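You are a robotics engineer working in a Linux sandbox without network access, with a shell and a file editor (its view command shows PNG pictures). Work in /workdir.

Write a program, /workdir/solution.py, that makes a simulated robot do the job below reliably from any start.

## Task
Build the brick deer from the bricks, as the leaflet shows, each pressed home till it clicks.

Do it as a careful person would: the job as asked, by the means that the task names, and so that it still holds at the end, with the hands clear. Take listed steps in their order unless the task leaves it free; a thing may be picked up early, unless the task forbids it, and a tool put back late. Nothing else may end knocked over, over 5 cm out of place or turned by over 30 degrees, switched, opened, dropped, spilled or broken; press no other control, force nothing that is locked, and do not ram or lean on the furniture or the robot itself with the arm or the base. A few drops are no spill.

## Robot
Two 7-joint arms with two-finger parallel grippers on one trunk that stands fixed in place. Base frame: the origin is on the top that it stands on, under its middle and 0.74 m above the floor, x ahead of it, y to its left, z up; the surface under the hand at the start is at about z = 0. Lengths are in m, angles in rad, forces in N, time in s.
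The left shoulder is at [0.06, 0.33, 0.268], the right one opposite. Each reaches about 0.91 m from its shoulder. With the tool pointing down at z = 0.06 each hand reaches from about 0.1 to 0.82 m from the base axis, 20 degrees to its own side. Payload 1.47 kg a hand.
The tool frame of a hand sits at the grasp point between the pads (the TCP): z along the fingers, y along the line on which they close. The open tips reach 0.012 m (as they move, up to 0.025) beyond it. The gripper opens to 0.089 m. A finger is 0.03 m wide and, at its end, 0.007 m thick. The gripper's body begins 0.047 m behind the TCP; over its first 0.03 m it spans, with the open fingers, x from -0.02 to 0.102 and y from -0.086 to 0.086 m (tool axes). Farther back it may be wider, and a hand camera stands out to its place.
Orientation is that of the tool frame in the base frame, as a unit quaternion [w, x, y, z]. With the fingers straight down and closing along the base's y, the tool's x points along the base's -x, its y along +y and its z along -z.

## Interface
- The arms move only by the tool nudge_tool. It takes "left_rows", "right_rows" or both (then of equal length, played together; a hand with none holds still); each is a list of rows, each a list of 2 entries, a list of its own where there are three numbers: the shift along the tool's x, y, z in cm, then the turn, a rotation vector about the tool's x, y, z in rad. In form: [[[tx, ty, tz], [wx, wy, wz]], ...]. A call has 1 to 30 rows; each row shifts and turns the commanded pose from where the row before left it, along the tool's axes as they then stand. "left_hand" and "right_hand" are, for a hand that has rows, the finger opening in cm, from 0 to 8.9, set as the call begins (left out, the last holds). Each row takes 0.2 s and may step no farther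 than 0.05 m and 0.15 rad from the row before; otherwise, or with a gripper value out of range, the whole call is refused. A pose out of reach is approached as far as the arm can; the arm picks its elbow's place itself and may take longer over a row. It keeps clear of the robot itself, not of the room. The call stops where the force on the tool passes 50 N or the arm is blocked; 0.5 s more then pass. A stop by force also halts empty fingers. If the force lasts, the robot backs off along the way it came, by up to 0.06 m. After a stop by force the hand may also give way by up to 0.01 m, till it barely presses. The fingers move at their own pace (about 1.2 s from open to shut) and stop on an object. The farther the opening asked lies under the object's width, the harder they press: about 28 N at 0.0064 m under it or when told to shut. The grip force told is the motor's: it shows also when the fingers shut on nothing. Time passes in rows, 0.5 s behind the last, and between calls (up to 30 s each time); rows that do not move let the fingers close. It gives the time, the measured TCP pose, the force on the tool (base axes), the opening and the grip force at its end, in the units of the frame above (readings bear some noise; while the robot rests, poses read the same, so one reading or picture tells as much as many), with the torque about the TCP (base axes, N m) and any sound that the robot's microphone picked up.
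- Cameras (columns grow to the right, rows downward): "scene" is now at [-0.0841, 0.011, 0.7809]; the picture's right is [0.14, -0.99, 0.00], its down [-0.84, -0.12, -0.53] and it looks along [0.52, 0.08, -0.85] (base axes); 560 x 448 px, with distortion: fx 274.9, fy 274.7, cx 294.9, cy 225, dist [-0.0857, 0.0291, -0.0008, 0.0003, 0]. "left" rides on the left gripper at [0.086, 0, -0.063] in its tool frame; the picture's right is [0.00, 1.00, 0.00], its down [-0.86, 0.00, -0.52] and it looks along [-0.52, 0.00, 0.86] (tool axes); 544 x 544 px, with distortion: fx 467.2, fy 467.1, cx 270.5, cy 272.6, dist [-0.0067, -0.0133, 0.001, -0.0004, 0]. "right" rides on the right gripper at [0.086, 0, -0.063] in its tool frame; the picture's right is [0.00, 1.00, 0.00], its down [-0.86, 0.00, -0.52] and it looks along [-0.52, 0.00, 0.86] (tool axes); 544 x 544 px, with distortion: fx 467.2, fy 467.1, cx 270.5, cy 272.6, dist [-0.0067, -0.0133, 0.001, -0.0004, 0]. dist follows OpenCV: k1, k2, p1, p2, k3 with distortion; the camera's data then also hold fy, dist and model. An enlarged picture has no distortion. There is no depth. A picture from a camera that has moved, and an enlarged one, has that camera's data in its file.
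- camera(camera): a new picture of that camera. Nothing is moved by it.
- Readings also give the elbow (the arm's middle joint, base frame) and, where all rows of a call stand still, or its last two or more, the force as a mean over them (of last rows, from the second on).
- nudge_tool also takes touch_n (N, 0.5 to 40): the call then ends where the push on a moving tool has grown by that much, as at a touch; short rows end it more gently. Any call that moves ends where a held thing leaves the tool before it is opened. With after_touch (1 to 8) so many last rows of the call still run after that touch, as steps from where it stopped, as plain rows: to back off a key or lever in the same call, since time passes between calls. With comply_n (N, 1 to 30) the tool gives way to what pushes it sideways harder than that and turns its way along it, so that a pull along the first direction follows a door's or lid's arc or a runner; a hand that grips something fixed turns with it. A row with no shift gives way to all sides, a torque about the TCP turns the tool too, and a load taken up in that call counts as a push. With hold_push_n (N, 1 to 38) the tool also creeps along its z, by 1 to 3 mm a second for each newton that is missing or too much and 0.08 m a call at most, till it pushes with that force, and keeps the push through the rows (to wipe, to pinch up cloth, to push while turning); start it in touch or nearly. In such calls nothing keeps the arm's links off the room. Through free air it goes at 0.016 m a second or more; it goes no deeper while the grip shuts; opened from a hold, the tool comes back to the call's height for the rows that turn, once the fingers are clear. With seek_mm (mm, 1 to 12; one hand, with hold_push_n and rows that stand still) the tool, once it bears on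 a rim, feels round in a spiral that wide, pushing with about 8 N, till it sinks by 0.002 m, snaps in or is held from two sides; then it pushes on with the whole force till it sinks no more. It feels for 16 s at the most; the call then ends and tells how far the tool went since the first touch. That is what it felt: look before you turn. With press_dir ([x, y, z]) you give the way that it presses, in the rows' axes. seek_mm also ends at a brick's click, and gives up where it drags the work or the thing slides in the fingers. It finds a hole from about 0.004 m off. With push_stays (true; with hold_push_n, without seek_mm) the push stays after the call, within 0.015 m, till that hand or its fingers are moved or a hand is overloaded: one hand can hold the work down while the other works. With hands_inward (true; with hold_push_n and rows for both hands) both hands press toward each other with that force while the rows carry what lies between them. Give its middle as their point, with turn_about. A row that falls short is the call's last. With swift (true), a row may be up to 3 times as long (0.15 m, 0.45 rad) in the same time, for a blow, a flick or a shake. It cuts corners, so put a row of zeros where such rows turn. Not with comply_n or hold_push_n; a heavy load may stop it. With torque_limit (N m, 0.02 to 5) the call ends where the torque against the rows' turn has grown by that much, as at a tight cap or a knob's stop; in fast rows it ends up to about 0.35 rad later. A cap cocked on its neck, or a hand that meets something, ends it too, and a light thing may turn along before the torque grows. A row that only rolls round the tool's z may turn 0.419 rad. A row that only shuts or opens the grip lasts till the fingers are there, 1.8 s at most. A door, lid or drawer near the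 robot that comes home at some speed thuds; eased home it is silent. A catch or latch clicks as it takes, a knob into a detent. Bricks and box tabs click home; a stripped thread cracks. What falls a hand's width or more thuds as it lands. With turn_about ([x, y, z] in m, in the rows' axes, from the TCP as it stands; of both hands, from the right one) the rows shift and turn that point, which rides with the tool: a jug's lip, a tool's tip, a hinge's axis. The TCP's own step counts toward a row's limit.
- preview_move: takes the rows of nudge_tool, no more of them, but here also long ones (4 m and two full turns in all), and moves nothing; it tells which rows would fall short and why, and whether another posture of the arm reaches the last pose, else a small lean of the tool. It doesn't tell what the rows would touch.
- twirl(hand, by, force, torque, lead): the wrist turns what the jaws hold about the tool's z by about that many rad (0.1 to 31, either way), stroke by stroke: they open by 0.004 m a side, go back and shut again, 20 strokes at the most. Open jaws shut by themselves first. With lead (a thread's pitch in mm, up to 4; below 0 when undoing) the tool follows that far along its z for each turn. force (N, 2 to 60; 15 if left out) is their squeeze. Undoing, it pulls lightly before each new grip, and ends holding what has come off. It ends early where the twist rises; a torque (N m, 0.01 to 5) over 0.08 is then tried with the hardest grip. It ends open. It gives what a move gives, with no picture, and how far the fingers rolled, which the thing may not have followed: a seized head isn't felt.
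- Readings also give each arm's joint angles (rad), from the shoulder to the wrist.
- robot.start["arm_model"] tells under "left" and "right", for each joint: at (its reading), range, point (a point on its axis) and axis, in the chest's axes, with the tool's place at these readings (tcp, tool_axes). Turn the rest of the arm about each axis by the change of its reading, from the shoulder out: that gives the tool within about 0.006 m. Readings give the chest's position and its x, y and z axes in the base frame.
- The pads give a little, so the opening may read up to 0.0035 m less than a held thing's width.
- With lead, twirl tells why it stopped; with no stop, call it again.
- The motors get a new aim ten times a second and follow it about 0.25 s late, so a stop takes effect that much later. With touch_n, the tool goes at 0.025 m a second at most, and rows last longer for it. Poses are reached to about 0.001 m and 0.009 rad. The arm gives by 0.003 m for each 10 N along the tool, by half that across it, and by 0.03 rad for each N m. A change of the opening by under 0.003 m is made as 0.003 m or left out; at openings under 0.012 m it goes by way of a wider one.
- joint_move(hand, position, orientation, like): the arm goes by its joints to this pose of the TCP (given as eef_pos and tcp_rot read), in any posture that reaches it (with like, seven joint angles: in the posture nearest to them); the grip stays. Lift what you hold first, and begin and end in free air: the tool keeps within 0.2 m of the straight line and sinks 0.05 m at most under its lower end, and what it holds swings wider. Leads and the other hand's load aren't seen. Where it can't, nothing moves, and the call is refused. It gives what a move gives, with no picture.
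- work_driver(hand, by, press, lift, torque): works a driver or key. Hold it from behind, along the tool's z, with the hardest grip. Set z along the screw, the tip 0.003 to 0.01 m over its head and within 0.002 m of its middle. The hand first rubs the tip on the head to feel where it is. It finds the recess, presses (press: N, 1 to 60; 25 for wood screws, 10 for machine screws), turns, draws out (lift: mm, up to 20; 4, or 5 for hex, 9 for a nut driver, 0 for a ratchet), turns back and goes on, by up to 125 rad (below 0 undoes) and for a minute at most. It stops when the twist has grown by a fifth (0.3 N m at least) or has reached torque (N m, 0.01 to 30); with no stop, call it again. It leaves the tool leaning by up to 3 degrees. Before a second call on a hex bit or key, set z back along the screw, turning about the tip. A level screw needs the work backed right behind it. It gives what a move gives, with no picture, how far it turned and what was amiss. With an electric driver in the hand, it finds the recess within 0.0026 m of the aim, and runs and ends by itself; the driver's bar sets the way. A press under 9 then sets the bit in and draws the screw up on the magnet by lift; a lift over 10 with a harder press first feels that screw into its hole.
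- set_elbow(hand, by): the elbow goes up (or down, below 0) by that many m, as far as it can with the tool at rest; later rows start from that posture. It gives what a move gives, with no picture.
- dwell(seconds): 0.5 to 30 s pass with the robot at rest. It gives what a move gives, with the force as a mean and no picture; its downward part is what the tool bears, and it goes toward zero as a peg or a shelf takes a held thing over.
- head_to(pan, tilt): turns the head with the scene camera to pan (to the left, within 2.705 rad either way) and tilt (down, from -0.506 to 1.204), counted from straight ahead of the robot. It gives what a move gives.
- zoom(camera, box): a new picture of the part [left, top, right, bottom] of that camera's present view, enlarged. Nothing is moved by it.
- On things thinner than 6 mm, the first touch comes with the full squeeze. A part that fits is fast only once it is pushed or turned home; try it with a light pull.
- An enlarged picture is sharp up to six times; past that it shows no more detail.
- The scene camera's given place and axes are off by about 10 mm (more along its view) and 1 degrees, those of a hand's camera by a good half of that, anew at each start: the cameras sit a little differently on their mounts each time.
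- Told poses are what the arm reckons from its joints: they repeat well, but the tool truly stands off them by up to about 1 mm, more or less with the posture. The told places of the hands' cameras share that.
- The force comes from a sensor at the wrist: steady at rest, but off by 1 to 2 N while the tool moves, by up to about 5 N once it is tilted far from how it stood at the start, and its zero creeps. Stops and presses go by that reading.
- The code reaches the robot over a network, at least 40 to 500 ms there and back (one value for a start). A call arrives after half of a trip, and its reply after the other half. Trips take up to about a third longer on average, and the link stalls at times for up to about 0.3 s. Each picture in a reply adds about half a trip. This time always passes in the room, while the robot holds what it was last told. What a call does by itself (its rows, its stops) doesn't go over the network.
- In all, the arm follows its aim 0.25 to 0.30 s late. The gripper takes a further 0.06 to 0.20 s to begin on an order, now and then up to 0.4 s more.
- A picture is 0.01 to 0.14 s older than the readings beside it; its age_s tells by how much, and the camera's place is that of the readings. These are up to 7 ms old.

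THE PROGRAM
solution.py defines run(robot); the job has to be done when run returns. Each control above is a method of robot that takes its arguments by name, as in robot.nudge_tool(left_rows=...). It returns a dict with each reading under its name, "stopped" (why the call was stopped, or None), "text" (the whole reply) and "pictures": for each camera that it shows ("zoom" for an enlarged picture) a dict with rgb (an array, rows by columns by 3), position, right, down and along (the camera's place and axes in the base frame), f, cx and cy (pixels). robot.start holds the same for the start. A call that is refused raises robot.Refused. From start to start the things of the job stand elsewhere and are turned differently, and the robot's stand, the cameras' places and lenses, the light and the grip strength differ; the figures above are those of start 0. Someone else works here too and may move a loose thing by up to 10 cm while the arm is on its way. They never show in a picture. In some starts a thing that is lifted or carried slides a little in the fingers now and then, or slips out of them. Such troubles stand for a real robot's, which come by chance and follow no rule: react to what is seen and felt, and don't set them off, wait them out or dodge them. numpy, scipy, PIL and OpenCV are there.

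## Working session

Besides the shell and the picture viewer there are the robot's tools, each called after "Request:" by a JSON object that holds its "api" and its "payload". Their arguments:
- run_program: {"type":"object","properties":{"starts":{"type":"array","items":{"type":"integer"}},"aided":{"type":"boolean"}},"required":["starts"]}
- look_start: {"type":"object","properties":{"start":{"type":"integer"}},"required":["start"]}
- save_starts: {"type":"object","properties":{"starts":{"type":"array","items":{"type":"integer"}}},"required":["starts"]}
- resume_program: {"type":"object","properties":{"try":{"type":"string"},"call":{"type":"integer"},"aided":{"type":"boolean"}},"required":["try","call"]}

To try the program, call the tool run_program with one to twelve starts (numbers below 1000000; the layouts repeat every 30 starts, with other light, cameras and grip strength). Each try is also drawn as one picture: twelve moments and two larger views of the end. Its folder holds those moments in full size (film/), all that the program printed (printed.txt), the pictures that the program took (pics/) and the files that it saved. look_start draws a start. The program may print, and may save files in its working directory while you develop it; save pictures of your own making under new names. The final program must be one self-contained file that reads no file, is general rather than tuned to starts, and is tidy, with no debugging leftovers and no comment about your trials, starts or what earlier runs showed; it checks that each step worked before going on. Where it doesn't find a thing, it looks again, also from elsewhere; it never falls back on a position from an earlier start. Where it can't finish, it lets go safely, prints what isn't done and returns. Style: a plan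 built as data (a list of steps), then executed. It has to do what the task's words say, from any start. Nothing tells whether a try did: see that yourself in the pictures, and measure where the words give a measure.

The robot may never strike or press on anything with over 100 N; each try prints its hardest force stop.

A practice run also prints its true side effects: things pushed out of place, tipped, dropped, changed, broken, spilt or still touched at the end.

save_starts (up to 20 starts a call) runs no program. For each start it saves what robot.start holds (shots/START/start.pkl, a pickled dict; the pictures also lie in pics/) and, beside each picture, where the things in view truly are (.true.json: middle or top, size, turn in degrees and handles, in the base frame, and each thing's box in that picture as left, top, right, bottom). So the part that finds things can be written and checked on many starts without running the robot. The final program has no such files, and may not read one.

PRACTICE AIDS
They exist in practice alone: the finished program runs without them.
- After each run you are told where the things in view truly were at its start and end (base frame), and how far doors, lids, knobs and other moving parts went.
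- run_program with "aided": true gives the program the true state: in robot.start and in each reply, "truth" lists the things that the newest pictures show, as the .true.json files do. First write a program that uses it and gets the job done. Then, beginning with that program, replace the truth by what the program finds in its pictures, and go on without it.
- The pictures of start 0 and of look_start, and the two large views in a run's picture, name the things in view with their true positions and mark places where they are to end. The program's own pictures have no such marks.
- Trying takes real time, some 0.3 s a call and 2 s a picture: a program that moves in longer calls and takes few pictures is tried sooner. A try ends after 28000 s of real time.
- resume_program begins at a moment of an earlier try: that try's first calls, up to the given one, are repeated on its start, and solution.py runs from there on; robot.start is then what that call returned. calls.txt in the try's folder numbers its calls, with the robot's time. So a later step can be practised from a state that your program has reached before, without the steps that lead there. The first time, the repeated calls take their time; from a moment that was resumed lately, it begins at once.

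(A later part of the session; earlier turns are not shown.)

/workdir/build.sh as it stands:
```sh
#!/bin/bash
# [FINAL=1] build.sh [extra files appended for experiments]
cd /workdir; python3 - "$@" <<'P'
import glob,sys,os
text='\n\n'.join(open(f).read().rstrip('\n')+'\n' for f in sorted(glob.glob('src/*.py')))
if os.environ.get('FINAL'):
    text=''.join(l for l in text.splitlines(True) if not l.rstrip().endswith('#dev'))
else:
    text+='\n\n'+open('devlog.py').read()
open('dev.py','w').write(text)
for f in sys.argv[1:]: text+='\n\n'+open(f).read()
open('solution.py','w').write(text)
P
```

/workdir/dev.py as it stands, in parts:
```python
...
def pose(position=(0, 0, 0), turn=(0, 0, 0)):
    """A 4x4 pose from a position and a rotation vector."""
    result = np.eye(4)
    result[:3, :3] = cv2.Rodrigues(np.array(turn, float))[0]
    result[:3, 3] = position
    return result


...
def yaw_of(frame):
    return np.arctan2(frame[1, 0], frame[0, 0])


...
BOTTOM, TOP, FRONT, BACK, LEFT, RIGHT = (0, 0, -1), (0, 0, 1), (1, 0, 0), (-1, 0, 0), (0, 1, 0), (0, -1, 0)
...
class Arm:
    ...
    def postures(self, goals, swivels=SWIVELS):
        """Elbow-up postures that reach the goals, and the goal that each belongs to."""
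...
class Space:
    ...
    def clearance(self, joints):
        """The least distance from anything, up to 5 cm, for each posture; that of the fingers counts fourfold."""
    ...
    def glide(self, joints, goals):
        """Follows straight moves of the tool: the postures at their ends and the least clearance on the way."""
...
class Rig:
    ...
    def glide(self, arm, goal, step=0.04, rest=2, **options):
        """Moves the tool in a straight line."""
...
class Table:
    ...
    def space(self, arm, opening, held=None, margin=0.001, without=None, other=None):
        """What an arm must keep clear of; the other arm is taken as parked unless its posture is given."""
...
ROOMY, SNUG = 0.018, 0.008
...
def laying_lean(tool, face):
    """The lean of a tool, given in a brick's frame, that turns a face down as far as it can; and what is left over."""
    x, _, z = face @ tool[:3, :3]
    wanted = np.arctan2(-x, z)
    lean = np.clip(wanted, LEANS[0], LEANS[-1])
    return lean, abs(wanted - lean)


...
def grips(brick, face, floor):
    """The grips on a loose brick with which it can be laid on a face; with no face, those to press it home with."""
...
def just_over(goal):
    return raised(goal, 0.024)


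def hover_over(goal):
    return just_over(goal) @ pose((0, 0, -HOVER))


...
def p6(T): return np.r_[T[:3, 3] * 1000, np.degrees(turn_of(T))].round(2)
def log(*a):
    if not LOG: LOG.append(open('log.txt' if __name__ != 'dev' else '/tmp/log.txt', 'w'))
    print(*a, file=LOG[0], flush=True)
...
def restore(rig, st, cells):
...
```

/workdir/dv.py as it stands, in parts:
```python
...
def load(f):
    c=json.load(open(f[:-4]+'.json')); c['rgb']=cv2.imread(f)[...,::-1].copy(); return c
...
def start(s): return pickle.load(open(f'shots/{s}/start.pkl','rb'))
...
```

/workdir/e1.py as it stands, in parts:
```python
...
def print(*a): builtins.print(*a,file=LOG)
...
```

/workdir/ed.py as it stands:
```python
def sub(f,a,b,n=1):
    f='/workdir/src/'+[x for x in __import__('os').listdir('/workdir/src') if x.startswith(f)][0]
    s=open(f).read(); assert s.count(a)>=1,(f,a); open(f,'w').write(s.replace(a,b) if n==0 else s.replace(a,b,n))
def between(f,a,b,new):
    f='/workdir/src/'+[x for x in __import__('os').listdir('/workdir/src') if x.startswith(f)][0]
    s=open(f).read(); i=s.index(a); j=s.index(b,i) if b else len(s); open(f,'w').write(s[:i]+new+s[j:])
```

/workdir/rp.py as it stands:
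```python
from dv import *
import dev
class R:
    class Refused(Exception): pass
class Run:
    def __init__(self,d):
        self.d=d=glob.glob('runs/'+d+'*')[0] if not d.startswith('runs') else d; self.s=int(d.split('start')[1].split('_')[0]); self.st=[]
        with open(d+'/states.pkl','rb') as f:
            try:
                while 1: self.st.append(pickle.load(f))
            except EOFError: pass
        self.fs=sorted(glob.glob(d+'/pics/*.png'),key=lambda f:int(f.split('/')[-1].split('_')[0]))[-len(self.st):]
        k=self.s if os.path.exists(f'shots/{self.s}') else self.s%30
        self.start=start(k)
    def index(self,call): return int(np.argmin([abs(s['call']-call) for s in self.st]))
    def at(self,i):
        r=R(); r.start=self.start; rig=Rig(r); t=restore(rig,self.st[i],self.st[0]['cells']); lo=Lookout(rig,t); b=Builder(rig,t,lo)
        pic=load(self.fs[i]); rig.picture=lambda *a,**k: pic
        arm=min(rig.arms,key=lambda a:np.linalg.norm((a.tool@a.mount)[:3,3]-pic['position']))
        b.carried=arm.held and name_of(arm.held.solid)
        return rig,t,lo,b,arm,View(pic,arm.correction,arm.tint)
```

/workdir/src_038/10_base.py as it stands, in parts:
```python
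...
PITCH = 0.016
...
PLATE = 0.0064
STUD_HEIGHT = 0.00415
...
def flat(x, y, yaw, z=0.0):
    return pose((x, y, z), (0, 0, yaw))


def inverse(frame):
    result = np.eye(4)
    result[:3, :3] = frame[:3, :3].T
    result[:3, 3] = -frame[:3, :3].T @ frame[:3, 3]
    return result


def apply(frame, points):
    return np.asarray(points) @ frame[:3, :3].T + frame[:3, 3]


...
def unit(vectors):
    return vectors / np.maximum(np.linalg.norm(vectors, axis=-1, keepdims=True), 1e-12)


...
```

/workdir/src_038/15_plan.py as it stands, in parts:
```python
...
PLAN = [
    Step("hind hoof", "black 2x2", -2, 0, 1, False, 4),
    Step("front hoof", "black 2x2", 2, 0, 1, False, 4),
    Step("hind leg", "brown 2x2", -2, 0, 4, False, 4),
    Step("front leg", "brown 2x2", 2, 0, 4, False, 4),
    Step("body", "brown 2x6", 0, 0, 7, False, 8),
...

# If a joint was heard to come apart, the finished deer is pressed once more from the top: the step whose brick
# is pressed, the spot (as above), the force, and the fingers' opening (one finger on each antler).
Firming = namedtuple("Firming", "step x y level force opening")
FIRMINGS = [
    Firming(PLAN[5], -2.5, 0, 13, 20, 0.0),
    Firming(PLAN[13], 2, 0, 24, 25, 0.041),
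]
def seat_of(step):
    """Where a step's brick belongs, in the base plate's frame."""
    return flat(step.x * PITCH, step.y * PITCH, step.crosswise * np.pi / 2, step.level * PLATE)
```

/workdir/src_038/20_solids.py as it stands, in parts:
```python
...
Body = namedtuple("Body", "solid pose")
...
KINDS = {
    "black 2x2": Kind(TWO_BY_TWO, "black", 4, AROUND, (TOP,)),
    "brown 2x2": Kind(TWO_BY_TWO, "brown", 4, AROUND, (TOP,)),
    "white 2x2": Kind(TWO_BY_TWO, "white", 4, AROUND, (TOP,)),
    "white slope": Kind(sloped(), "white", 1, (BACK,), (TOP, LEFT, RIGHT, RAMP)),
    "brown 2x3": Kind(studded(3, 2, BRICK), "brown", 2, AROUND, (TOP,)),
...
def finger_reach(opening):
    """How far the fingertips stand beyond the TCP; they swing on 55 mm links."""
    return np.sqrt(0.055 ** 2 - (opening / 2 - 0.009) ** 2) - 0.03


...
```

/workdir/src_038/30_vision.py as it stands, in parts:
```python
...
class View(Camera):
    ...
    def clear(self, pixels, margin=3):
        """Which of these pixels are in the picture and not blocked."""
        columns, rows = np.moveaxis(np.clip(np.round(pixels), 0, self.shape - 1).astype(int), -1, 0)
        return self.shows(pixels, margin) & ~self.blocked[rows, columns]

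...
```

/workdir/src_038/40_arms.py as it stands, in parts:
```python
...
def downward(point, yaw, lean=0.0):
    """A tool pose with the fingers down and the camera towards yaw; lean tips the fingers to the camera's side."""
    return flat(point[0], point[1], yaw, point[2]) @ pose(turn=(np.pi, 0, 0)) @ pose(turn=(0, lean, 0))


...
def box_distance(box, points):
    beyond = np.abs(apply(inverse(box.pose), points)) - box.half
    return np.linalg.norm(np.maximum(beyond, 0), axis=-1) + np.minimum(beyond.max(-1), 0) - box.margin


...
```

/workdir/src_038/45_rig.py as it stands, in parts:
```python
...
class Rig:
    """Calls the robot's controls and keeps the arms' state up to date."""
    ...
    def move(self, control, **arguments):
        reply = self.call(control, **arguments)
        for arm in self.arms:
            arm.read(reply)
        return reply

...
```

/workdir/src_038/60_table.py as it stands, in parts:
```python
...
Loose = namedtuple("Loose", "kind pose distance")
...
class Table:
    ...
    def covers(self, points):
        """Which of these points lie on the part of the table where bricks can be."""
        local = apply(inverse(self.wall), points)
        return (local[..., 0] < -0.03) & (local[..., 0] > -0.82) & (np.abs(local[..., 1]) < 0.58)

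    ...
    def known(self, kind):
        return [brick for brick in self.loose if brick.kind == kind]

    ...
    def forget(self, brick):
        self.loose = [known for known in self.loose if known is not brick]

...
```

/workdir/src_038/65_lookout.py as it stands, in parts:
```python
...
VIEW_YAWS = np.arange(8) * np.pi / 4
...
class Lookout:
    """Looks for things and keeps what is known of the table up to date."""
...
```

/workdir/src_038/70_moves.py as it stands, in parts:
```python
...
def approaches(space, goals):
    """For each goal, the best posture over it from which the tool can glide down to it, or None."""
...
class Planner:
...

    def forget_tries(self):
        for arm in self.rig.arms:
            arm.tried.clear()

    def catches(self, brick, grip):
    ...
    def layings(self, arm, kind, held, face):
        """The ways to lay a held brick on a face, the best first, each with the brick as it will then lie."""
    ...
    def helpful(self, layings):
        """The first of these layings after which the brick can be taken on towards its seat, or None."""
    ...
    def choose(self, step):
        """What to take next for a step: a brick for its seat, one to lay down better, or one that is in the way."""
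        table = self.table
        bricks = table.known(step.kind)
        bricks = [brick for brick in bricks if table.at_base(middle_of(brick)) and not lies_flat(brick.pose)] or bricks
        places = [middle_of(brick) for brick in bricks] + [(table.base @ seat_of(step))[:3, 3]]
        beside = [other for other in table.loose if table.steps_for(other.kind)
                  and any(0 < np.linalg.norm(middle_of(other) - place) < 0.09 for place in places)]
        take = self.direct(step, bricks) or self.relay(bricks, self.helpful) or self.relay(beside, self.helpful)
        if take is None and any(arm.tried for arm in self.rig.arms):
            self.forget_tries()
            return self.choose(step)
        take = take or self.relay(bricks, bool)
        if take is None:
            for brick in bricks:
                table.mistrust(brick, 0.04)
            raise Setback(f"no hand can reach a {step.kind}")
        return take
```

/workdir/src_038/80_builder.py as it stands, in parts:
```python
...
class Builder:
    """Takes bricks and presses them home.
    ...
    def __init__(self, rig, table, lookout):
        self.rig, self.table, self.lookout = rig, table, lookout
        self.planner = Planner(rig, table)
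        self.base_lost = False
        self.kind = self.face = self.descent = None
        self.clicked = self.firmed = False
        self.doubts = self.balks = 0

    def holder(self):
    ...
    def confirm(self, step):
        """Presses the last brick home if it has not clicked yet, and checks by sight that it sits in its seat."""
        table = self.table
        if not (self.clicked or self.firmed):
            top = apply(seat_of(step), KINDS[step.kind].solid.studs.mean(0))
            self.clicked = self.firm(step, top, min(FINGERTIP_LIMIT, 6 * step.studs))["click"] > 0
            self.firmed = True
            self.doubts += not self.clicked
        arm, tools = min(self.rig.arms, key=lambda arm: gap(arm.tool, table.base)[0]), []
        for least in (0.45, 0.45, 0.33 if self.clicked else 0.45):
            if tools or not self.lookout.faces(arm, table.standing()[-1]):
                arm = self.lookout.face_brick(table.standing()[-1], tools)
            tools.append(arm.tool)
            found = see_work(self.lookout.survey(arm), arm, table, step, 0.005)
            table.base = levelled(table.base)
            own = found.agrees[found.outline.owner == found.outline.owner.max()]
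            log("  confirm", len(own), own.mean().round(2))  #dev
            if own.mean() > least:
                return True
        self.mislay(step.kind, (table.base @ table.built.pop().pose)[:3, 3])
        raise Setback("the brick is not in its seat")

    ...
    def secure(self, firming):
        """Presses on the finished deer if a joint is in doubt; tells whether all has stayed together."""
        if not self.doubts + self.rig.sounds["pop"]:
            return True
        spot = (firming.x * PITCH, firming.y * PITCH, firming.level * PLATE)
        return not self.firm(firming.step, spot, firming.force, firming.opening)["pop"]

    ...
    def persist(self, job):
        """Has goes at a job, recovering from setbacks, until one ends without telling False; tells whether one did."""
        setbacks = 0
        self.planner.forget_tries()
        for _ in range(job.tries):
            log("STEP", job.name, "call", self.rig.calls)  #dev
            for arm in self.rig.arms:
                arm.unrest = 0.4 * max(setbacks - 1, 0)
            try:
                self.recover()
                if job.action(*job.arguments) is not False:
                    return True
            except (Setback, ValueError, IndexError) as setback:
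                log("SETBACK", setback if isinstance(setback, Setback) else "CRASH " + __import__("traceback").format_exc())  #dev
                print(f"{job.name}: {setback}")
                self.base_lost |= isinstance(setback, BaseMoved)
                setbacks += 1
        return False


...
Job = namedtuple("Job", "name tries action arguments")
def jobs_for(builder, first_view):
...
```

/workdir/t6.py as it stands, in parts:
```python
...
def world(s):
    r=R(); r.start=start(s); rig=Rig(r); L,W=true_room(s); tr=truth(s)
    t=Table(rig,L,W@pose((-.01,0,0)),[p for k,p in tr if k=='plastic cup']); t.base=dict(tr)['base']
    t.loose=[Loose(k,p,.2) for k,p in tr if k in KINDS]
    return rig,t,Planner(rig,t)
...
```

```bash
cd /workdir && cat src/40*.py; cat src/50*.py | sed -n 1,30p
```

```text
# ---------------------------------------------------------------- the arms

# Balls that cover an upright arm: link, then x, y (towards the other arm) and z from the shoulder, and radius.
LINK_BALLS = np.array([
    (0, 0, 0, -0.265, 0.06), (0, 0, 0, -0.2, 0.05), (0, 0, 0, -0.14, 0.05), (0, 0, 0, -0.07, 0.05),
    (0, 0, 0, 0, 0.055), (1, 0, 0.075, 0, 0.052), (1, 0, 0.08, 0.06, 0.048), (1, 0, 0.075, 0.135, 0.05),
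    (1, 0, 0, 0.135, 0.052), (1, 0, 0, 0.19, 0.048), (2, 0.02, 0, 0.245, 0.05), (2, 0.0525, 0, 0.293, 0.052),
    (3, 0.0525, -0.072, 0.293, 0.048), (3, 0.015, -0.072, 0.345, 0.045), (3, -0.025, -0.07, 0.4, 0.047),
    (3, -0.025, 0, 0.41, 0.045), (3, -0.025, 0, 0.47, 0.042), (4, -0.025, -0.005, 0.52, 0.042),
    (4, -0.025, -0.045, 0.575, 0.038), (4, -0.025, -0.055, 0.6355, 0.04), (5, -0.025, 0, 0.6355, 0.043),
    (5, -0.065, 0, 0.635, 0.043), (5, -0.101, 0, 0.63, 0.045), (5, -0.101, 0, 0.69, 0.042)])
TRUNK_BALLS = slice(0, 10)
OUTER_BALLS = slice(19, None)
SWIVELS = (0.0, -0.35, 0.35, -0.7, 0.7, -1.1, 1.1)
WRIST_REACH = 0.725
BENT_WRIST = 0.4
JOINT_STIFFNESS = np.array((1500, 1500, 1000, 1000, 1000, 800, 800))
PARKED = (-0.04, -0.42, 0.3, 1.28, 0.14, 2.2)


def downward(point, yaw, lean=0.0):
    """A tool pose with the fingers down and the camera towards yaw; lean tips the fingers to the camera's side."""
    return flat(point[0], point[1], yaw, point[2]) @ pose(turn=(np.pi, 0, 0)) @ pose(turn=(0, lean, 0))


def hand_balls(opening):
    """Balls (x, y, z, radius in the tool frame) that cover the gripper, its fingers and its camera."""
    half, tip = opening / 2, finger_reach(opening)
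    balls = [(0, 0, -0.14, 0.044), (0.003, 0, -0.07, 0.026), (-0.04, 0, -0.115, 0.018),
             (0.086, 0, -0.08, 0.024), (0.048, 0, -0.084, 0.024), (0.055, 0, -0.118, 0.023)]
    for side in (-1, 1):
        balls += [(0, side * 0.016, -0.105, 0.038), (0.003, side * 0.034, -0.072, 0.026),
                  (-0.045, side * 0.008, -0.093, 0.013), (0, side * (0.034 + 0.72 * half), tip - 0.074, 0.022),
                  (0, side * (half + 0.014), tip - 0.048, 0.016), (0, side * (half + 0.008), tip - 0.03, 0.008),
                  (0, side * (half + 0.007), tip - 0.019, 0.007)]
        balls += [(x, side * (half + 0.004), tip - back, 0.004)
                  for x in (-0.011, -0.004, 0.004, 0.011) for back in (0.004, 0.012, 0.022)]
    return np.array(balls)


def solid_balls(body):
    """Balls that fill a brick."""
    radius = min(body.solid.size.min(), PITCH) / 2
    spans = [np.linspace(low + radius, high - radius, int(round((high - low) / PITCH + 0.1)) or 1)
             for low, high in zip(body.solid.low, body.solid.high)]
    centres = apply(body.pose, list(itertools.product(*spans)))
    return np.c_[centres, np.full(len(centres), radius + 0.003)]


class Arm:
    """Kinematics of one arm, for many postures at once, and what is known of its state."""

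    def __init__(self, name, start):
        model, chest = start["arm_model"][name], np.array(start["chest position"])
        self.name = name
        self.side = 1 if name == "left" else -1
        self.axes, self.points = unit(np.array(model["axis"])), np.array(model["point"]) + chest
        upright = self.frames(-np.array([model["at"]]))[0]
        self.axes = np.einsum("nij,nj->ni", upright[:, :3, :3], self.axes)
        self.points = np.einsum("nij,nj->ni", upright[:, :3, :3], self.points) + upright[:, :3, 3]
        tool = pose(np.array(model["tcp"]) + chest)
        tool[:3, :3] = Rotation.from_matrix(np.transpose(model["tool_axes"])).as_matrix()
        self.tip = upright[-1] @ tool
        self.shoulder = self.points[0]
        self.limits = np.array(model["range"]) + np.outer((0.08, 0.08, 0.08, 0.05, 0.08, 0.08, 0.15), (1, -1))
        self.limits[3, 0] = 0.56
        self.read(start)
        self.lens = start["pictures"][name]
        self.mount = inverse(self.tool) @ told_pose(self.lens)
        self.correction = np.eye(4)
        self.tint = np.ones(3)
        self.ordered = np.zeros(6)
        self.held = None
        self.unrest, self.shunned, self.bumps, self.tried, self.trail = 0.0, [], [], [], []

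    def read(self, reply):
        w, x, y, z = reply[self.name + "_tcp_rot"]
        self.tool = pose(reply[self.name + "_eef_pos"], Rotation.from_quat((x, y, z, w)).as_rotvec())
        self.joints = np.array(reply[self.name + "_joint angles"])
        self.opening = float(np.clip(reply[self.name + "_gripper_width"], 0, 0.089))
        self.force = np.array(reply[self.name + "_wrist_force"])

    def lead(self):
        """How far the small shifts that were ordered have run ahead of the tool, but for a constant."""
        return self.ordered - np.r_[self.tool[:3, 3], 0, 0, 0]

    def frames(self, joints):
        result = np.zeros((len(joints), 7, 4, 4))
        result[..., 3, 3] = 1
        skew = np.cross(np.eye(3)[None], self.axes[:, None])
        sine, cosine = np.sin(joints)[..., None, None], np.cos(joints)[..., None, None]
        result[..., :3, :3] = np.eye(3) + sine * skew + (1 - cosine) * (skew @ skew)
        result[..., :3, 3] = self.points - np.einsum("nkij,kj->nki", result[..., :3, :3], self.points)
        for i in range(1, 7):
            result[:, i] = result[:, i - 1] @ result[:, i]
        return result

    def tools(self, joints):
        return self.frames(joints)[:, -1] @ self.tip

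    def rates(self, frames):
        """How the tool shifts and turns with each joint."""
        axes = np.einsum("nkij,kj->nki", frames[..., :3, :3], self.axes)
        points = np.einsum("nkij,kj->nki", frames[..., :3, :3], self.points) + frames[..., :3, 3]
        return np.concatenate([np.cross(axes, (frames[:, -1:] @ self.tip)[..., :3, 3] - points), axes], 2)

    def give(self, force):
        """The shift and turn by which the tool gives way to a force."""
        rates = self.rates(self.frames(self.joints[None]))[0]
        return (rates[:, :3] @ force / JOINT_STIFFNESS) @ rates

    def converge(self, joints, goals, rounds, keep_swivel=False):
        """Steps towards the goals with the least joint motion, as the robot does; also tells which arrived."""
        for count in range(rounds + 1):
            frames = self.frames(joints)
            tools = frames[:, -1] @ self.tip
            twist = goals[:, :3, :3] @ tools[:, :3, :3].transpose(0, 2, 1)
            error = np.c_[goals[:, :3, 3] - tools[:, :3, 3], 0.3 * turn_of(twist)]
            remaining = np.abs(error).max(1)
            if count == rounds or remaining.max() < 1e-5:
                break
            rates = self.rates(frames) * (1, 1, 1, 0.3, 0.3, 0.3)
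            if keep_swivel:
                rates[:, 2] = 0
            damping = (1e-6 + 0.02 * np.minimum(remaining, 0.1))[:, None, None] * np.eye(6)
            step = (rates @ np.linalg.solve(rates.transpose(0, 2, 1) @ rates + damping, error[..., None]))[..., 0]
            joints = joints + step * np.minimum(1, 0.5 / np.maximum(np.abs(step).max(1, keepdims=True), 1e-9))
            joints[:, :6] = np.clip(joints[:, :6], *self.limits[:6].T)
        return joints, (remaining < 3e-4) & (np.abs(joints[:, 6]) < self.limits[6, 1])

    def wrists(self, goals):
        return goals[:, :3, 3] - 0.247 * goals[:, :3, 2] - self.shoulder

    def postures(self, goals, swivels=SWIVELS):
        """Elbow-up postures that reach the goals, and the goal that each belongs to."""
        goals = np.array(goals).reshape(-1, 4, 4)
        wrists = self.wrists(goals)
        which = np.repeat(np.flatnonzero(np.linalg.norm(wrists, axis=1) < WRIST_REACH), len(swivels))
        if not len(which):
            return np.zeros((0, 7)), which
        joints = np.tile((0.0, 0.1, 0.0, 1.9, 0.0, 1.0, 0.0), (len(which), 1))
        joints[:, 2] = np.resize(swivels, len(which))
        joints[:, 0] = np.arctan2(wrists[which, 1], wrists[which, 0]) * self.axes[0, 2] - joints[:, 2]
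        rest = self.tools(joints)[:, :3, :3].transpose(0, 2, 1) @ goals[which, :3, :3]
        joints[:, 6] = np.arctan2(rest[:, 1, 0] - rest[:, 0, 1], rest[:, 0, 0] + rest[:, 1, 1]) * self.axes[6, 2]
        joints, _ = self.converge(joints, goals[which], 22, True)
        joints[:, 6] = (joints[:, 6] + np.pi) % (2 * np.pi) - np.pi
        joints, arrived = self.converge(joints, goals[which], 0, True)
        return joints[arrived], which[arrived]

    def balls(self, joints, opening, held=None):
        """Centres (postures x balls x 3) and radii of the balls that cover the arm and what it holds."""
        frames = self.frames(joints)
        links = frames[:, LINK_BALLS[:, 0].astype(int)]
        upright = self.shoulder + LINK_BALLS[:, 1:4] * (1, -self.side, 1)
        arm = np.einsum("nkij,kj->nki", links[..., :3, :3], upright) + links[..., :3, 3]
        local = hand_balls(opening) if held is None else np.vstack([hand_balls(opening), solid_balls(held)])
        tools = frames[:, -1] @ self.tip
        hand = local[:, :3] @ tools[:, :3, :3].transpose(0, 2, 1) + tools[:, None, :3, 3]
        return np.concatenate([arm, hand], 1), np.r_[LINK_BALLS[:, 4], local[:, 3]]

    def parked(self):
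        return np.r_[PARKED, np.clip(self.joints[6], *self.limits[6])]

    def cover(self, joints, margin):
        centres, radii = self.balls(joints[None], self.opening, self.held)
        return np.c_[centres[0], radii + margin]

    def camera(self, tool):
        return Camera(self.lens, tool @ self.mount @ self.correction)

    def facing(self, target, distance, yaw, lean):
        """A tool pose from which the hand's camera has the target in the middle of its picture."""
        tool = downward((0, 0, 0), yaw, lean)
        return pose(target - apply(tool @ self.mount, (0, 0, distance))) @ tool

    def contorted(self, joints):
        """Which postures are swung far round, or back beside the trunk; the robot does not keep well to these."""
        hands = self.tools(joints)[:, :2, 3]
        cramped = (hands[:, 0] < 0.02) | (np.linalg.norm(hands - self.shoulder[:2], axis=1) < 0.19)
        return cramped | (joints[:, 0] < -0.9) | (joints[:, 0] > 1.9) | (joints[:, 1] < -1.05)

    def given_up(self, goal):
        """Whether this goal for the tool has been tried often enough in the present step."""
        return sum(np.less(gap(goal, other), (0.015, 0.2)).all() for other in self.tried) >= 3

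    def strain(self, joints):
        """How awkward postures are: swivelled, contorted, straight in the wrist, near a joint's end, or shunned.

        After setbacks chance has a share in it, so that the same choice is not made over and over.
        """
        spare = np.minimum(joints - self.limits[:, 0], self.limits[:, 1] - joints)
        return (0.3 * np.abs(joints[:, 2]) + self.contorted(joints) + 4 * np.maximum(0.3 - spare, 0).sum(1)
                + 3 * np.maximum(BENT_WRIST - joints[:, 5], 0) + self.unrest * CHANCE.random(len(joints))
                + sum(5 * np.exp(-self.effort(joints, posture) ** 2) for posture in self.shunned))

    def effort(self, first, second):
        return np.linalg.norm((second - first) * (1.5, 1.5, 1, 1, 0.6, 0.6, 0.4), axis=-1)


# ---------------------------------------------------------------- keeping clear of things

Box = namedtuple("Box", "pose half margin")

ROOM_LOW, ROOM_HIGH = np.array((-0.36, -0.85, -1.0)), np.array((1.1, 0.85, 0.95))
TRAVEL_CLEARANCE, BODY_BERTH = 0.008, 0.028


def box_around(body, margin=0.001):
    return Box(body.pose @ pose(body.solid.middle), np.ptp(body.solid.hull, axis=0) / 2, margin)


# The head's post: a round foot, a bracket on it, and a pole that leans back up to the head.
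FOOT = Body(Solid(0.054 * circle(12)[:, :2], 0.066, spacing=0.05), pose((0, 0, 0.033), (np.pi / 2, 0, 0)))
BRACKET = Body(block(0.19, 0.058, 0.022, spacing=0.03), pose((-0.016, 0, 0.089)))
POST_BOXES = [Box(np.eye(4), (0, 0, 0.045), 0.054), box_around(BRACKET, 0.003)]
POLE = np.vstack([(0, 0, 0.075, 0.036), np.linspace((0, 0, 0.107, 0.03), (-0.165, 0, 0.7, 0.03), 24),
                  (-0.13, 0, 0.8, 0.14)])


def box_distance(box, points):
    beyond = np.abs(apply(inverse(box.pose), points)) - box.half
    return np.linalg.norm(np.maximum(beyond, 0), axis=-1) + np.minimum(beyond.max(-1), 0) - box.margin


class Space:
    """What one arm has to keep clear of, with a given opening and load; the wrist and hand stay before the fence."""

    def __init__(self, arm, boxes, balls, fence, opening, held=None):
        self.arm, self.opening, self.held = arm, opening, held
        self.boxes, self.balls, self.fence = boxes, balls, fence

    def clearance(self, joints):
        """The least distance from anything, up to 5 cm, for each posture; that of the fingers counts fourfold."""
        centres, radii = self.arm.balls(joints, self.opening, self.held)
        trunk, outer = centres[:, TRUNK_BALLS], centres[:, OUTER_BALLS]
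        own = np.linalg.norm(outer[:, :, None] - trunk[:, None], axis=3) - radii[OUTER_BALLS, None] - radii[TRUNK_BALLS]
        fenced = -apply(inverse(self.fence), outer)[..., 0] - radii[OUTER_BALLS]
        limits = [own.min((1, 2)) - BODY_BERTH, fenced.min(1)]
        limits += [0.1 * (self.arm.effort(joints, bump) - 0.3) for bump in self.arm.bumps]
        centres, radii = centres[:, 5:], radii[5:]
        fine = radii < 0.012
        room = np.minimum(centres - ROOM_LOW, ROOM_HIGH - centres).min(2)
        room = np.minimum(room, centres[..., 2] + np.where(fine, 0.01, -0.002)) - radii
        points, room = centres.reshape(-1, 3), np.minimum(room, 0.05).ravel()
        sizes = np.tile(radii + np.where(fine, 0, 0.004), len(joints))
        for box in self.boxes:
            span = np.linalg.norm(box.half) + box.margin + 0.11
            near = np.flatnonzero(((points - box.pose[:3, 3]) ** 2).sum(1) < span ** 2)
            room[near] = np.minimum(room[near], box_distance(box, points[near]) - sizes[near])
        balls = self.balls[:, :3]
        apart = np.sqrt(np.maximum((points ** 2).sum(1)[:, None] + (balls ** 2).sum(1) - 2 * points @ balls.T, 0))
        room = np.minimum(room, (apart - self.balls[:, 3]).min(1) - sizes).reshape(len(joints), -1)
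        return np.min(limits + [(room * np.where(fine, 4, 1)).min(1)], axis=0)

    def glide(self, joints, goals):
        """Follows straight moves of the tool: the postures at their ends and the least clearance on the way."""
        if not len(joints):
            return joints, np.zeros(0)
        starts, room = self.arm.tools(joints), self.clearance(joints)
        shifts = goals[:, :3, 3] - starts[:, :3, 3]
        turns = turn_of(goals[:, :3, :3] @ starts[:, :3, :3].transpose(0, 2, 1))
        steps = int(max(np.linalg.norm(shifts, axis=1).max() / 0.012, np.linalg.norm(turns, axis=1).max() / 0.1)) + 1
        joints = joints.copy()
        for part in np.linspace(0, 1, steps + 1)[1:]:
            going = np.flatnonzero(room > 0)
            if not len(going):
                break
            between = starts[going].copy()
            between[:, :3, :3] = Rotation.from_rotvec(part * turns[going]).as_matrix() @ between[:, :3, :3]
            between[:, :3, 3] += part * shifts[going]
            joints[going], arrived = self.arm.converge(joints[going], between, 4)
            room[going] = np.where(arrived, np.minimum(room[going], self.clearance(joints[going])), -1)
        return joints, room

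    def joins(self, first, second):
        """Whether a straight move of the joints is clear; it may be tight only near a tight end, and no tighter."""
        length = self.arm.effort(first, second)
        path, along = np.linspace(first, second, int(length / 0.03) + 3), np.linspace(0, length, int(length / 0.03) + 3)
        ends = np.minimum(self.clearance(path[[0, -1]]) - 0.001, TRAVEL_CLEARANCE)
        wanted = np.minimum(np.interp(along, (0.3, 1), (ends[0], TRAVEL_CLEARANCE)),
                            np.interp(length - along, (0.3, 1), (ends[1], TRAVEL_CLEARANCE)))
        return (self.clearance(path[2::5]) > wanted[2::5]).all() and (self.clearance(path) > wanted).all()

    def route(self, first, last, attempt):
        """Postures to go through from one posture to another, or None; later attempts go farther round."""
        if not attempt and self.joins(first, last):
            return [last]
        ends = np.array([first, last])
        nodes = [ends] + self.arm.trail
        for height in (0.04, 0.1, 0.2, 0.3):
            tools = raised(self.arm.tools(ends), height)
            nodes += [self.arm.converge(ends, tools, 12)[0], self.arm.converge(ends, tools, 12, True)[0]]
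        blend = first + CHANCE.random((260, 1)) * (last - first)
        spread = CHANCE.normal(size=(260, 7)) * CHANCE.uniform(0.1, 0.7 + 0.2 * attempt, (260, 1))
        strewn = blend + spread * (1, 1, 0.7, 1, 0.5, 1, 1)
        nodes = np.clip(np.vstack(nodes + [strewn[~self.arm.contorted(strewn)]]), *self.arm.limits.T)
        usable = (self.clearance(nodes) > TRAVEL_CLEARANCE + 0.003) & (self.arm.tools(nodes)[:, 2, 2] < -0.3)
        usable &= nodes[:, 5] > min(BENT_WRIST, ends[:, 5].max())
        nodes = np.vstack([ends, nodes[2:][usable[2:]]])
        costs = self.arm.effort(nodes[:, None], nodes[None]) + 0.4 + 0.5 * attempt * CHANCE.random(len(nodes))
        costs[0, 1] = costs[1, 0] = 0
        checked = set()
        for _ in range(250):
            before = dijkstra(costs, indices=0, return_predecessors=True)[1]
            chain = [1]
            while before[chain[0]] >= 0:
                chain.insert(0, before[chain[0]])
            if chain[0] != 0:
                break
            for a, b in zip(chain, chain[1:]):
                if (a, b) not in checked and not self.joins(nodes[a], nodes[b]):
                    costs[a, b] = costs[b, a] = 0
                    break
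                checked.add((a, b))
            else:
                return list(nodes[chain[1:]])
        return None
# ---------------------------------------------------------------- finding the leaflet, the wall, the cup and the base

# The leaflet's frame stands on the table under its middle, with x towards the wall.
LEAFLET = Solid([(-0.0945, 0), (0.0965, 0), (0.055, 0.263)], 0.416, spacing=0.008)
SHEET = pose((-0.0945, 0, 0), (0, 0.5169, 0))
SHEET_GREENS = [(0.148, 0.218), (0.048, 0.207), (-0.052, 0.205), (-0.149, 0.203), (0.151, 0.117), (-0.037, 0.033),
                (-0.117, 0.055), (-0.15, 0.07), (-0.15, 0.024)]
WALL_BEHIND_LEAFLET = 0.11


def on_sheet(places):
    return apply(SHEET, np.c_[np.zeros(len(places)), places])


def flat_grid(frame, xs, ys, yaws):
    turns = np.array([flat(0, 0, yaw) for yaw in yaws])
    frames = np.tile(turns, (len(xs) * len(ys), 1, 1))
    frames[:, :2, 3] = np.repeat(list(itertools.product(xs, ys)), len(yaws), 0)
    return frame @ frames


def spread(frames, points):
    return points @ frames[:, :3, :3].transpose(0, 2, 1) + frames[:, None, :3, 3]


def edge_scores(view, frames, points, tangents):
    """How well each placing of an outline lies on the picture's edges, from -1 to 1; hidden parts count as 0."""
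    placed = spread(frames, points)
    pixels = view.project(placed)
    strength = view.edge_strength(pixels, view.normals(placed, tangents @ frames[:, :3, :3].transpose(0, 2, 1)))
```

```bash
cd /workdir && cat > t50.py <<'P'
from rp import *
import dev, sys
r=Run('runs/038_start145'); i=r.index(648)
rig,t,lo,b,arm,view=r.at(i); pl=b.planner
br=t.loose[0]; print(br.kind,p6(br.pose),p6(t.base),p6(t.leaflet))
for face in (None,BOTTOM):
  for g in grips(br,face,0.0):
    goal=br.pose@g.tool
    for a in rig.arms:
        sp=t.space(a,g.width+SNUG,without=br)
        j,w=a.postures([goal])
        if not len(w): print(face,a.name,g.width,p6(goal),'no posture'); continue
        c=sp.clearance(j); j2,low=sp.glide(j,just_over(goal)[None].repeat(len(j),0)); j3,high=sp.glide(j2,hover_over(goal)[None].repeat(len(j),0))
        print(face,a.name[0],g.width,'yaw',np.degrees(yaw_of(goal)).round(),'lean',laying_lean(g.tool,BOTTOM)[0].round(2),(1000*c).round().max(),(1000*low).round().max(),(1000*np.minimum(low,high)).round().max())
P
python3 t50.py; sed -n 1,40p t6.py
```

```text
beige 1x4 plate [131.96 -77.38   0.02  -0.     0.    42.51] [234.89 -42.61   0.73  -0.    -0.    93.41] [663.65  20.08   0.     0.     0.    -0.55]
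None l 0.0635 yaw 133.0 lean 0.0 -36.0 -36.0 -36.0
None r 0.0635 yaw 133.0 lean 0.0 -36.0 -36.0 -36.0
None l 0.0635 yaw -47.0 lean -0.0 7.0 7.0 1.0
None r 0.0635 yaw -47.0 lean -0.0 7.0 7.0 1.0
None l 0.0155 yaw -137.0 lean -0.0 4.0 1.0 1.0
None r 0.0155 yaw -137.0 lean -0.0 4.0 1.0 1.0
None l 0.0155 yaw 43.0 lean 0.0 -12.0 -12.0 -12.0
None r 0.0155 yaw 43.0 lean 0.0 -12.0 -12.0 -12.0
(0, 0, -1) l 0.0635 yaw 133.0 lean -0.55 -39.0 -39.0 -39.0
(0, 0, -1) r 0.0635 yaw 133.0 lean -0.55 -39.0 -39.0 -39.0
(0, 0, -1) l 0.0635 yaw 133.0 lean -0.4 -28.0 -28.0 -28.0
(0, 0, -1) r 0.0635 yaw 133.0 lean -0.4 -28.0 -28.0 -28.0
(0, 0, -1) l 0.0635 yaw 133.0 lean -0.25 -23.0 -23.0 -23.0
(0, 0, -1) r 0.0635 yaw 133.0 lean -0.25 -23.0 -23.0 -23.0
(0, 0, -1) l 0.0635 yaw 133.0 lean 0.0 -36.0 -36.0 -36.0
(0, 0, -1) r 0.0635 yaw 133.0 lean 0.0 -36.0 -36.0 -36.0
(0, 0, -1) l 0.0635 yaw 133.0 lean 0.25 -16.0 -16.0 -16.0
(0, 0, -1) r 0.0635 yaw 133.0 lean 0.25 -16.0 -16.0 -16.0
(0, 0, -1) l 0.0635 yaw 133.0 lean 0.5 -3.0 -3.0 -3.0
(0, 0, -1) r 0.0635 yaw 133.0 lean 0.5 -3.0 -3.0 -3.0
(0, 0, -1) l 0.0635 yaw 133.0 lean 0.75 -10.0 -10.0 -10.0
(0, 0, -1) r 0.0635 yaw 133.0 lean 0.75 -10.0 -10.0 -10.0
(0, 0, -1) l 0.0635 yaw 133.0 lean 1.0 -19.0 -19.0 -19.0
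(0, 0, -1) r 0.0635 yaw 133.0 lean 1.0 -19.0 -19.0 -19.0
(0, 0, -1) l 0.0635 yaw 133.0 lean 1.17 -17.0 -17.0 -17.0
(0, 0, -1) right 0.0635 [ 132.58  -78.06   23.06  -46.41 -105.49  -30.74] no posture
(0, 0, -1) l 0.0635 yaw -47.0 lean -0.55 -5.0 -5.0 -5.0
(0, 0, -1) r 0.0635 yaw -47.0 lean -0.55 -5.0 -5.0 -5.0
(0, 0, -1) l 0.0635 yaw -47.0 lean -0.4 3.0 3.0 3.0
(0, 0, -1) r 0.0635 yaw -47.0 lean -0.4 3.0 3.0 3.0
(0, 0, -1) l 0.0635 yaw -47.0 lean -0.25 10.0 5.0 -1.0
(0, 0, -1) r 0.0635 yaw -47.0 lean -0.25 10.0 5.0 -1.0
(0, 0, -1) l 0.0635 yaw -47.0 lean -0.0 7.0 7.0 1.0
(0, 0, -1) r 0.0635 yaw -47.0 lean -0.0 7.0 7.0 1.0
(0, 0, -1) l 0.0635 yaw -47.0 lean 0.25 -12.0 -12.0 -12.0
(0, 0, -1) r 0.0635 yaw -47.0 lean 0.25 -12.0 -12.0 -12.0
(0, 0, -1) l 0.0635 yaw -47.0 lean 0.5 -28.0 -28.0 -28.0
(0, 0, -1) r 0.0635 yaw -47.0 lean 0.5 -28.0 -28.0 -28.0
(0, 0, -1) l 0.0635 yaw -47.0 lean 0.75 -41.0 -41.0 -41.0
(0, 0, -1) r 0.0635 yaw -47.0 lean 0.75 -41.0 -41.0 -41.0
(0, 0, -1) l 0.0635 yaw -47.0 lean 1.0 -61.0 -61.0 -61.0
(0, 0, -1) r 0.0635 yaw -47.0 lean 1.0 -61.0 -61.0 -61.0
(0, 0, -1) l 0.0635 yaw -47.0 lean 1.17 -44.0 -44.0 -44.0
(0, 0, -1) r 0.0635 yaw -47.0 lean 1.17 -44.0 -44.0 -44.0
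(0, 0, -1) l 0.0155 yaw -137.0 lean -0.55 -40.0 -40.0 -40.0
(0, 0, -1) r 0.0155 yaw -137.0 lean -0.55 15.0 -9.0 -9.0
(0, 0, -1) l 0.0155 yaw -137.0 lean -0.4 -24.0 -24.0 -24.0
(0, 0, -1) r 0.0155 yaw -137.0 lean -0.4 11.0 -1000.0 -1000.0
(0, 0, -1) l 0.0155 yaw -137.0 lean -0.25 4.0 2.0 -1.0
(0, 0, -1) r 0.0155 yaw -137.0 lean -0.25 5.0 2.0 2.0
(0, 0, -1) l 0.0155 yaw -137.0 lean -0.0 4.0 1.0 1.0
(0, 0, -1) r 0.0155 yaw -137.0 lean -0.0 4.0 1.0 1.0
(0, 0, -1) l 0.0155 yaw -137.0 lean 0.25 -7.0 -7.0 -7.0
(0, 0, -1) r 0.0155 yaw -137.0 lean 0.25 -7.0 -7.0 -7.0
(0, 0, -1) l 0.0155 yaw -137.0 lean 0.5 -46.0 -46.0 -46.0
(0, 0, -1) r 0.0155 yaw -137.0 lean 0.5 -46.0 -46.0 -46.0
(0, 0, -1) l 0.0155 yaw -137.0 lean 0.75 -47.0 -47.0 -47.0
(0, 0, -1) r 0.0155 yaw -137.0 lean 0.75 -47.0 -47.0 -47.0
(0, 0, -1) l 0.0155 yaw -137.0 lean 1.0 -47.0 -47.0 -47.0
(0, 0, -1) r 0.0155 yaw -137.0 lean 1.0 -47.0 -47.0 -47.0
(0, 0, -1) l 0.0155 yaw -137.0 lean 1.17 -46.0 -46.0 -46.0
(0, 0, -1) r 0.0155 yaw -137.0 lean 1.17 -46.0 -46.0 -46.0
(0, 0, -1) l 0.0155 yaw 43.0 lean -0.55 -48.0 -48.0 -48.0
(0, 0, -1) r 0.0155 yaw 43.0 lean -0.55 -48.0 -48.0 -48.0
(0, 0, -1) l 0.0155 yaw 43.0 lean -0.4 -29.0 -29.0 -29.0
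(0, 0, -1) r 0.0155 yaw 43.0 lean -0.4 -29.0 -29.0 -29.0
(0, 0, -1) l 0.0155 yaw 43.0 lean -0.25 -25.0 -25.0 -25.0
(0, 0, -1) r 0.0155 yaw 43.0 lean -0.25 -25.0 -25.0 -25.0
(0, 0, -1) l 0.0155 yaw 43.0 lean 0.0 -12.0 -12.0 -12.0
(0, 0, -1) r 0.0155 yaw 43.0 lean 0.0 -12.0 -12.0 -12.0
(0, 0, -1) l 0.0155 yaw 43.0 lean 0.25 1.0 1.0 -0.0
(0, 0, -1) r 0.0155 yaw 43.0 lean 0.25 1.0 1.0 1.0
(0, 0, -1) l 0.0155 yaw 43.0 lean 0.5 -39.0 -39.0 -39.0
(0, 0, -1) r 0.0155 yaw 43.0 lean 0.5 17.0 -7.0 -7.0
(0, 0, -1) l 0.0155 yaw 43.0 lean 0.75 -34.0 -34.0 -34.0
(0, 0, -1) right 0.0155 [ 111.01  -96.58   29.93 -144.14  -56.07  -56.74] no posture
(0, 0, -1) l 0.0155 yaw 43.0 lean 1.0 -10.0 -10.0 -10.0
(0, 0, -1) right 0.0155 [ 106.42 -100.79   27.55 -132.87  -51.69  -72.59] no posture
(0, 0, -1) l 0.0155 yaw 43.0 lean 1.17 5.0 5.0 -1.0
(0, 0, -1) right 0.0155 [ 105.27 -101.84   24.98 -124.43  -48.4   -82.42] no posture
from dv import *
class R:
    class Refused(Exception): pass
def world(s):
    r=R(); r.start=start(s); rig=Rig(r); L,W=true_room(s); tr=truth(s)
    t=Table(rig,L,W@pose((-.01,0,0)),[p for k,p in tr if k=='plastic cup']); t.base=dict(tr)['base']
    t.loose=[Loose(k,p,.2) for k,p in tr if k in KINDS]
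    return rig,t,Planner(rig,t)
if __name__=='__main__':
  for s in range(int(sys.argv[1]),int(sys.argv[2])):
    out=[]
    for flip in (0,1):
        rig,t,pl=world(s); t.base=t.base@flat(0,0,np.pi*flip); line=''; t0=time.time(); n=len(t.loose)
        for st in PLAN:
            bs=[b for b in t.loose if b.kind==st.kind]
            if not bs: line+='?'; t.built.append(Body(KINDS[st.kind].solid,seat_of(st))); continue
            tk=pl.direct(st,bs)
            if tk: line+=tk.arm.name[0]; b=tk.brick
            else:
                dummy=Loose(st.kind,np.eye(4),0)
                ok=any(pl.seating(a,st,g.tool,g.width) for a in rig.arms for g in grips(dummy,UPRIGHT))
                tks=[x for b in bs for x in pl.takes(b,FETCHING_LEANS)]
                line+='P' if not ok else '+' if tks else 'X'; b=tks[0].brick if tks else bs[0]
            t.loose=[x for x in t.loose if x is not b]; t.built.append(Body(KINDS[st.kind].solid,seat_of(st)))
        out.append(line)
    print(s,n,*out,t.base[:2,3].round(2),round(time.time()-t0,1),flush=True)
```

```bash
cd /workdir && nproc && python3 - <<'P'
from ed import *
sub('40','''        self.held = None
        self.unrest,''','''        self.held, self.padding = None, PADDING
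        self.unrest,''')
sub('40','''PARKED = (''','''PADDING = 0.004
PARKED = (''')
sub('40','np.where(fine, 0, 0.004), len(joints))','np.where(fine, 0, self.arm.padding), len(joints))')
sub('70','''    def forget_tries(self):
        for arm in self.rig.arms:
            arm.tried.clear()
''','''    def start_afresh(self, padding=PADDING):
        """Forgets which ways have been tried; with less padding, the arms go into tighter places."""
        for arm in self.rig.arms:
            arm.tried, arm.padding = [], padding
''')
sub('70','''        if take is None and any(arm.tried for arm in self.rig.arms):
            self.forget_tries()
''','''        if take is None and any(arm.tried or arm.padding for arm in self.rig.arms):
            self.start_afresh(0.0)
''')
sub('80','self.planner.forget_tries()','self.planner.start_afresh()')
P
./build.sh; cat > t51.py <<'P'
from t6 import *
from multiprocessing import Pool
def job(a):
    s,flip=a
    rig,t,pl=world(s); t.base=t.base@flat(0,0,np.pi*flip); line=''; t0=time.time(); n=len(t.loose); t.interest[:]=0.03
    drift=-0.001*unit(t.base[:3,3]*(1,1,0))
    for st in PLAN:
        pl.start_afresh()
        if not t.known(st.kind): line+='?'
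        for i in range(4*bool(t.known(st.kind))):
            try: tk=pl.choose(st)
            except Setback as e: line+='X'; break
            t.forget(tk.brick)
            if not tk.arm.padding: line+='*'
            if tk.grip.face is None: line+=tk.arm.name[0]; break
            held=Body(KINDS[tk.brick.kind].solid,inverse(tk.grip.tool)); L=pl.layings(tk.arm,tk.brick.kind,held,tk.grip.face)
            way,b=pl.helpful(L) or L[0]; t.loose.append(b); line+=f'({laying_lean(tk.approach.goal,BOTTOM)[0]:.1f}{"" if tk.brick.kind==st.kind else "!"})'
        t.built.append(Body(KINDS[st.kind].solid,seat_of(st))); t.base=pose(drift)@t.base
    pl.start_afresh()
    ok=[any(any(approaches(t.space(a,f.opening),[t.base@downward(np.add((f.x*PITCH,f.y*PITCH,f.level*PLATE),(0,0,STUD_HEIGHT+finger_reach(f.opening)+.006)),y) for y in VIEW_YAWS[::4 if f.opening else 2]])) for a in rig.arms) for f in FIRMINGS]
    return f'{s} {flip} {n} {line} {ok} {time.time()-t0:.0f}'
if __name__=='__main__':
    for l in Pool(2).imap(job,[(s,f) for s in range(30) for f in (0,1)]): print(l,flush=True)
P
OMP_NUM_THREADS=1 timeout 570 python3 t51.py > /tmp/t51.txt; wc -l /tmp/t51.txt; grep "X\|\*\|False" /tmp/t51.txt
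```

```text
2
60 /tmp/t51.txt
```

```bash
cd /workdir && cat > t52.py <<'P'
from rp import *
r=Run('runs/038_start145'); i=r.index(648)
rig,t,lo,b,arm,view=r.at(i); pl=b.planner
tk=pl.choose(PLAN[13]); print(tk.arm.name,tk.arm.padding,tk.grip.face,tk.grip.width,tk.approach.cost)
P
python3 t52.py; cat > t53.py <<'P'
from t6 import *
from multiprocessing import Pool
def job(k):
    rnd=np.random.default_rng(k); s=k%30
    rig,t,pl=world(s); t.base=t.base@flat(0,0,np.pi*rnd.integers(2)); t.interest[:]=0.03
    n=rnd.integers(14)
    for st in PLAN[:n]:
        if t.known(st.kind): t.forget(t.known(st.kind)[0])
        t.built.append(Body(KINDS[st.kind].solid,seat_of(st)))
    st=PLAN[n]
    if not t.known(st.kind): return None
    br=t.known(st.kind)[0]
    for o in t.known(st.kind): t.forget(o)
    boxes=t.space(rig.arms[0],0).boxes
    for _ in range(50):
        a=rnd.uniform(0,6.3); p=pose(rnd.uniform(.05,.1)*np.array([np.cos(a),np.sin(a),0]))@br.pose
        pts=apply(p,KINDS[br.kind].solid.points)
        if min(box_distance(b,pts).min() for b in boxes)>0.012 and t.covers(p[:3,3]) and min(np.linalg.norm((pts-x.shoulder)[:,:2],axis=1).min() for x in rig.arms)>0.08: break
    else: return None
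    t.loose.append(Loose(br.kind,p,.2))
    try: tk=pl.choose(st); res='ok' if tk.arm.padding else '*'
    except Setback: res='X'
    return f'{res} {k} {s} {st.name} {p6(p)[[0,1,5]]} base {p6(inverse(t.base)@p)[:2]} leaf {p6(inverse(t.leaflet)@p)[:2]} reach {min(np.linalg.norm((p[:3,3]-x.shoulder)[:2]) for x in rig.arms):.2f}'
if __name__=='__main__':
    for l in Pool(2).imap(job,range(900)):
        if l: print(l,flush=True)
P
OMP_NUM_THREADS=1 timeout 550 python3 t53.py > /tmp/t53.txt; wc -l /tmp/t53.txt; grep -v "^ok" /tmp/t53.txt | sort | cut -c1-150
```

```text
left 0.004 (0, 0, -1) 0.0635 4.206988628748137
899 /tmp/t53.txt
X 129 9 tail [ 47.01 228.04 110.  ] base [-305.59  442.82] leaf [-161.46  579.9 ] reach 0.10
X 238 28 tail [ 917.38  -57.75 -137.  ] base [ 429.66 -361.5 ] leaf [-306.25  511.38] reach 0.90
X 253 13 front leg [ 707.65 -266.52   67.  ] base [ 227.93 -196.6 ] leaf [-31.39 268.64] reach 0.65
X 658 28 front hoof [931.76 -42.82 129.  ] base [-448.27  352.39] leaf [-321.18  525.76] reach 0.92
X 729 9 brow [ 134.31 -250.94  -43.  ] base [152.48  19.35] leaf [-459.    194.52] reach 0.11
X 749 29 left antler's top [907.85 -20.07 119.  ] base [ 142.65 -363.78] leaf [-344.51  316.89] reach 0.90
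X 760 10 left antler's top [  37.91  212.01 -110.  ] base [ 283.93 -420.22] leaf [-158.54  331.25] reach 0.12
X 91 1 front leg [920.62 -98.44  58.  ] base [-338.13 -110.58] leaf [-269.23  272.5 ] reach 0.89
```

```bash
cd /workdir && python3 - <<'P'
from ed import *
sub('15','''# If a joint was heard to come apart, the finished deer is pressed once more from the top: the step whose brick
# is pressed, the spot (as above), the force, and the fingers' opening (one finger on each antler).''','''# A push beside the neck can loosen the joints under it, so the finished deer is pressed once more from the top:
# the step whose brick is pressed, the spot (as above), the force, and the fingers' opening (one on each antler).''')
sub('80','''        self.doubts = self.balks = 0
''','''        self.balks = 0
''')
sub('80','''            self.doubts += not self.clicked
''','')
sub('80','''        """Presses on the finished deer if a joint is in doubt; tells whether all has stayed together."""
        if not self.doubts + self.rig.sounds["pop"]:
            return True
''','''        """Presses on the finished deer; tells whether all has stayed together."""
''')
P
cat > e_firm.py <<'P'
def run(robot):
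    sts = []
    with open('/workdir/runs/038_start153/states.pkl', 'rb') as f:
        try:
            while 1: sts.append(pickle.load(f))
        except EOFError: pass
    class R: pass
    r = R(); r.start = pickle.load(open('/workdir/shots/3/start.pkl', 'rb'))
    rig = Rig(r); rig.robot = robot
    log('resume')
    table = restore(rig, sts[-1], sts[0]['cells'])
    rig.move('dwell', seconds=0.5)
    builder = Builder(rig, table, Lookout(rig, table))
    for job in jobs_for(builder, None)[-2:] + [Job("leave", 4, builder.leave, [])]:
        print(job.name, builder.persist(job))
P
./build.sh e_firm.py; tail -4 runs/038_start153/calls.txt | cut -c1-200
```

```text
690 1039.5 s nudge_tool
691 1040.6 s nudge_tool
692 1040.6 s camera
693 1042.8 s joint_move
```

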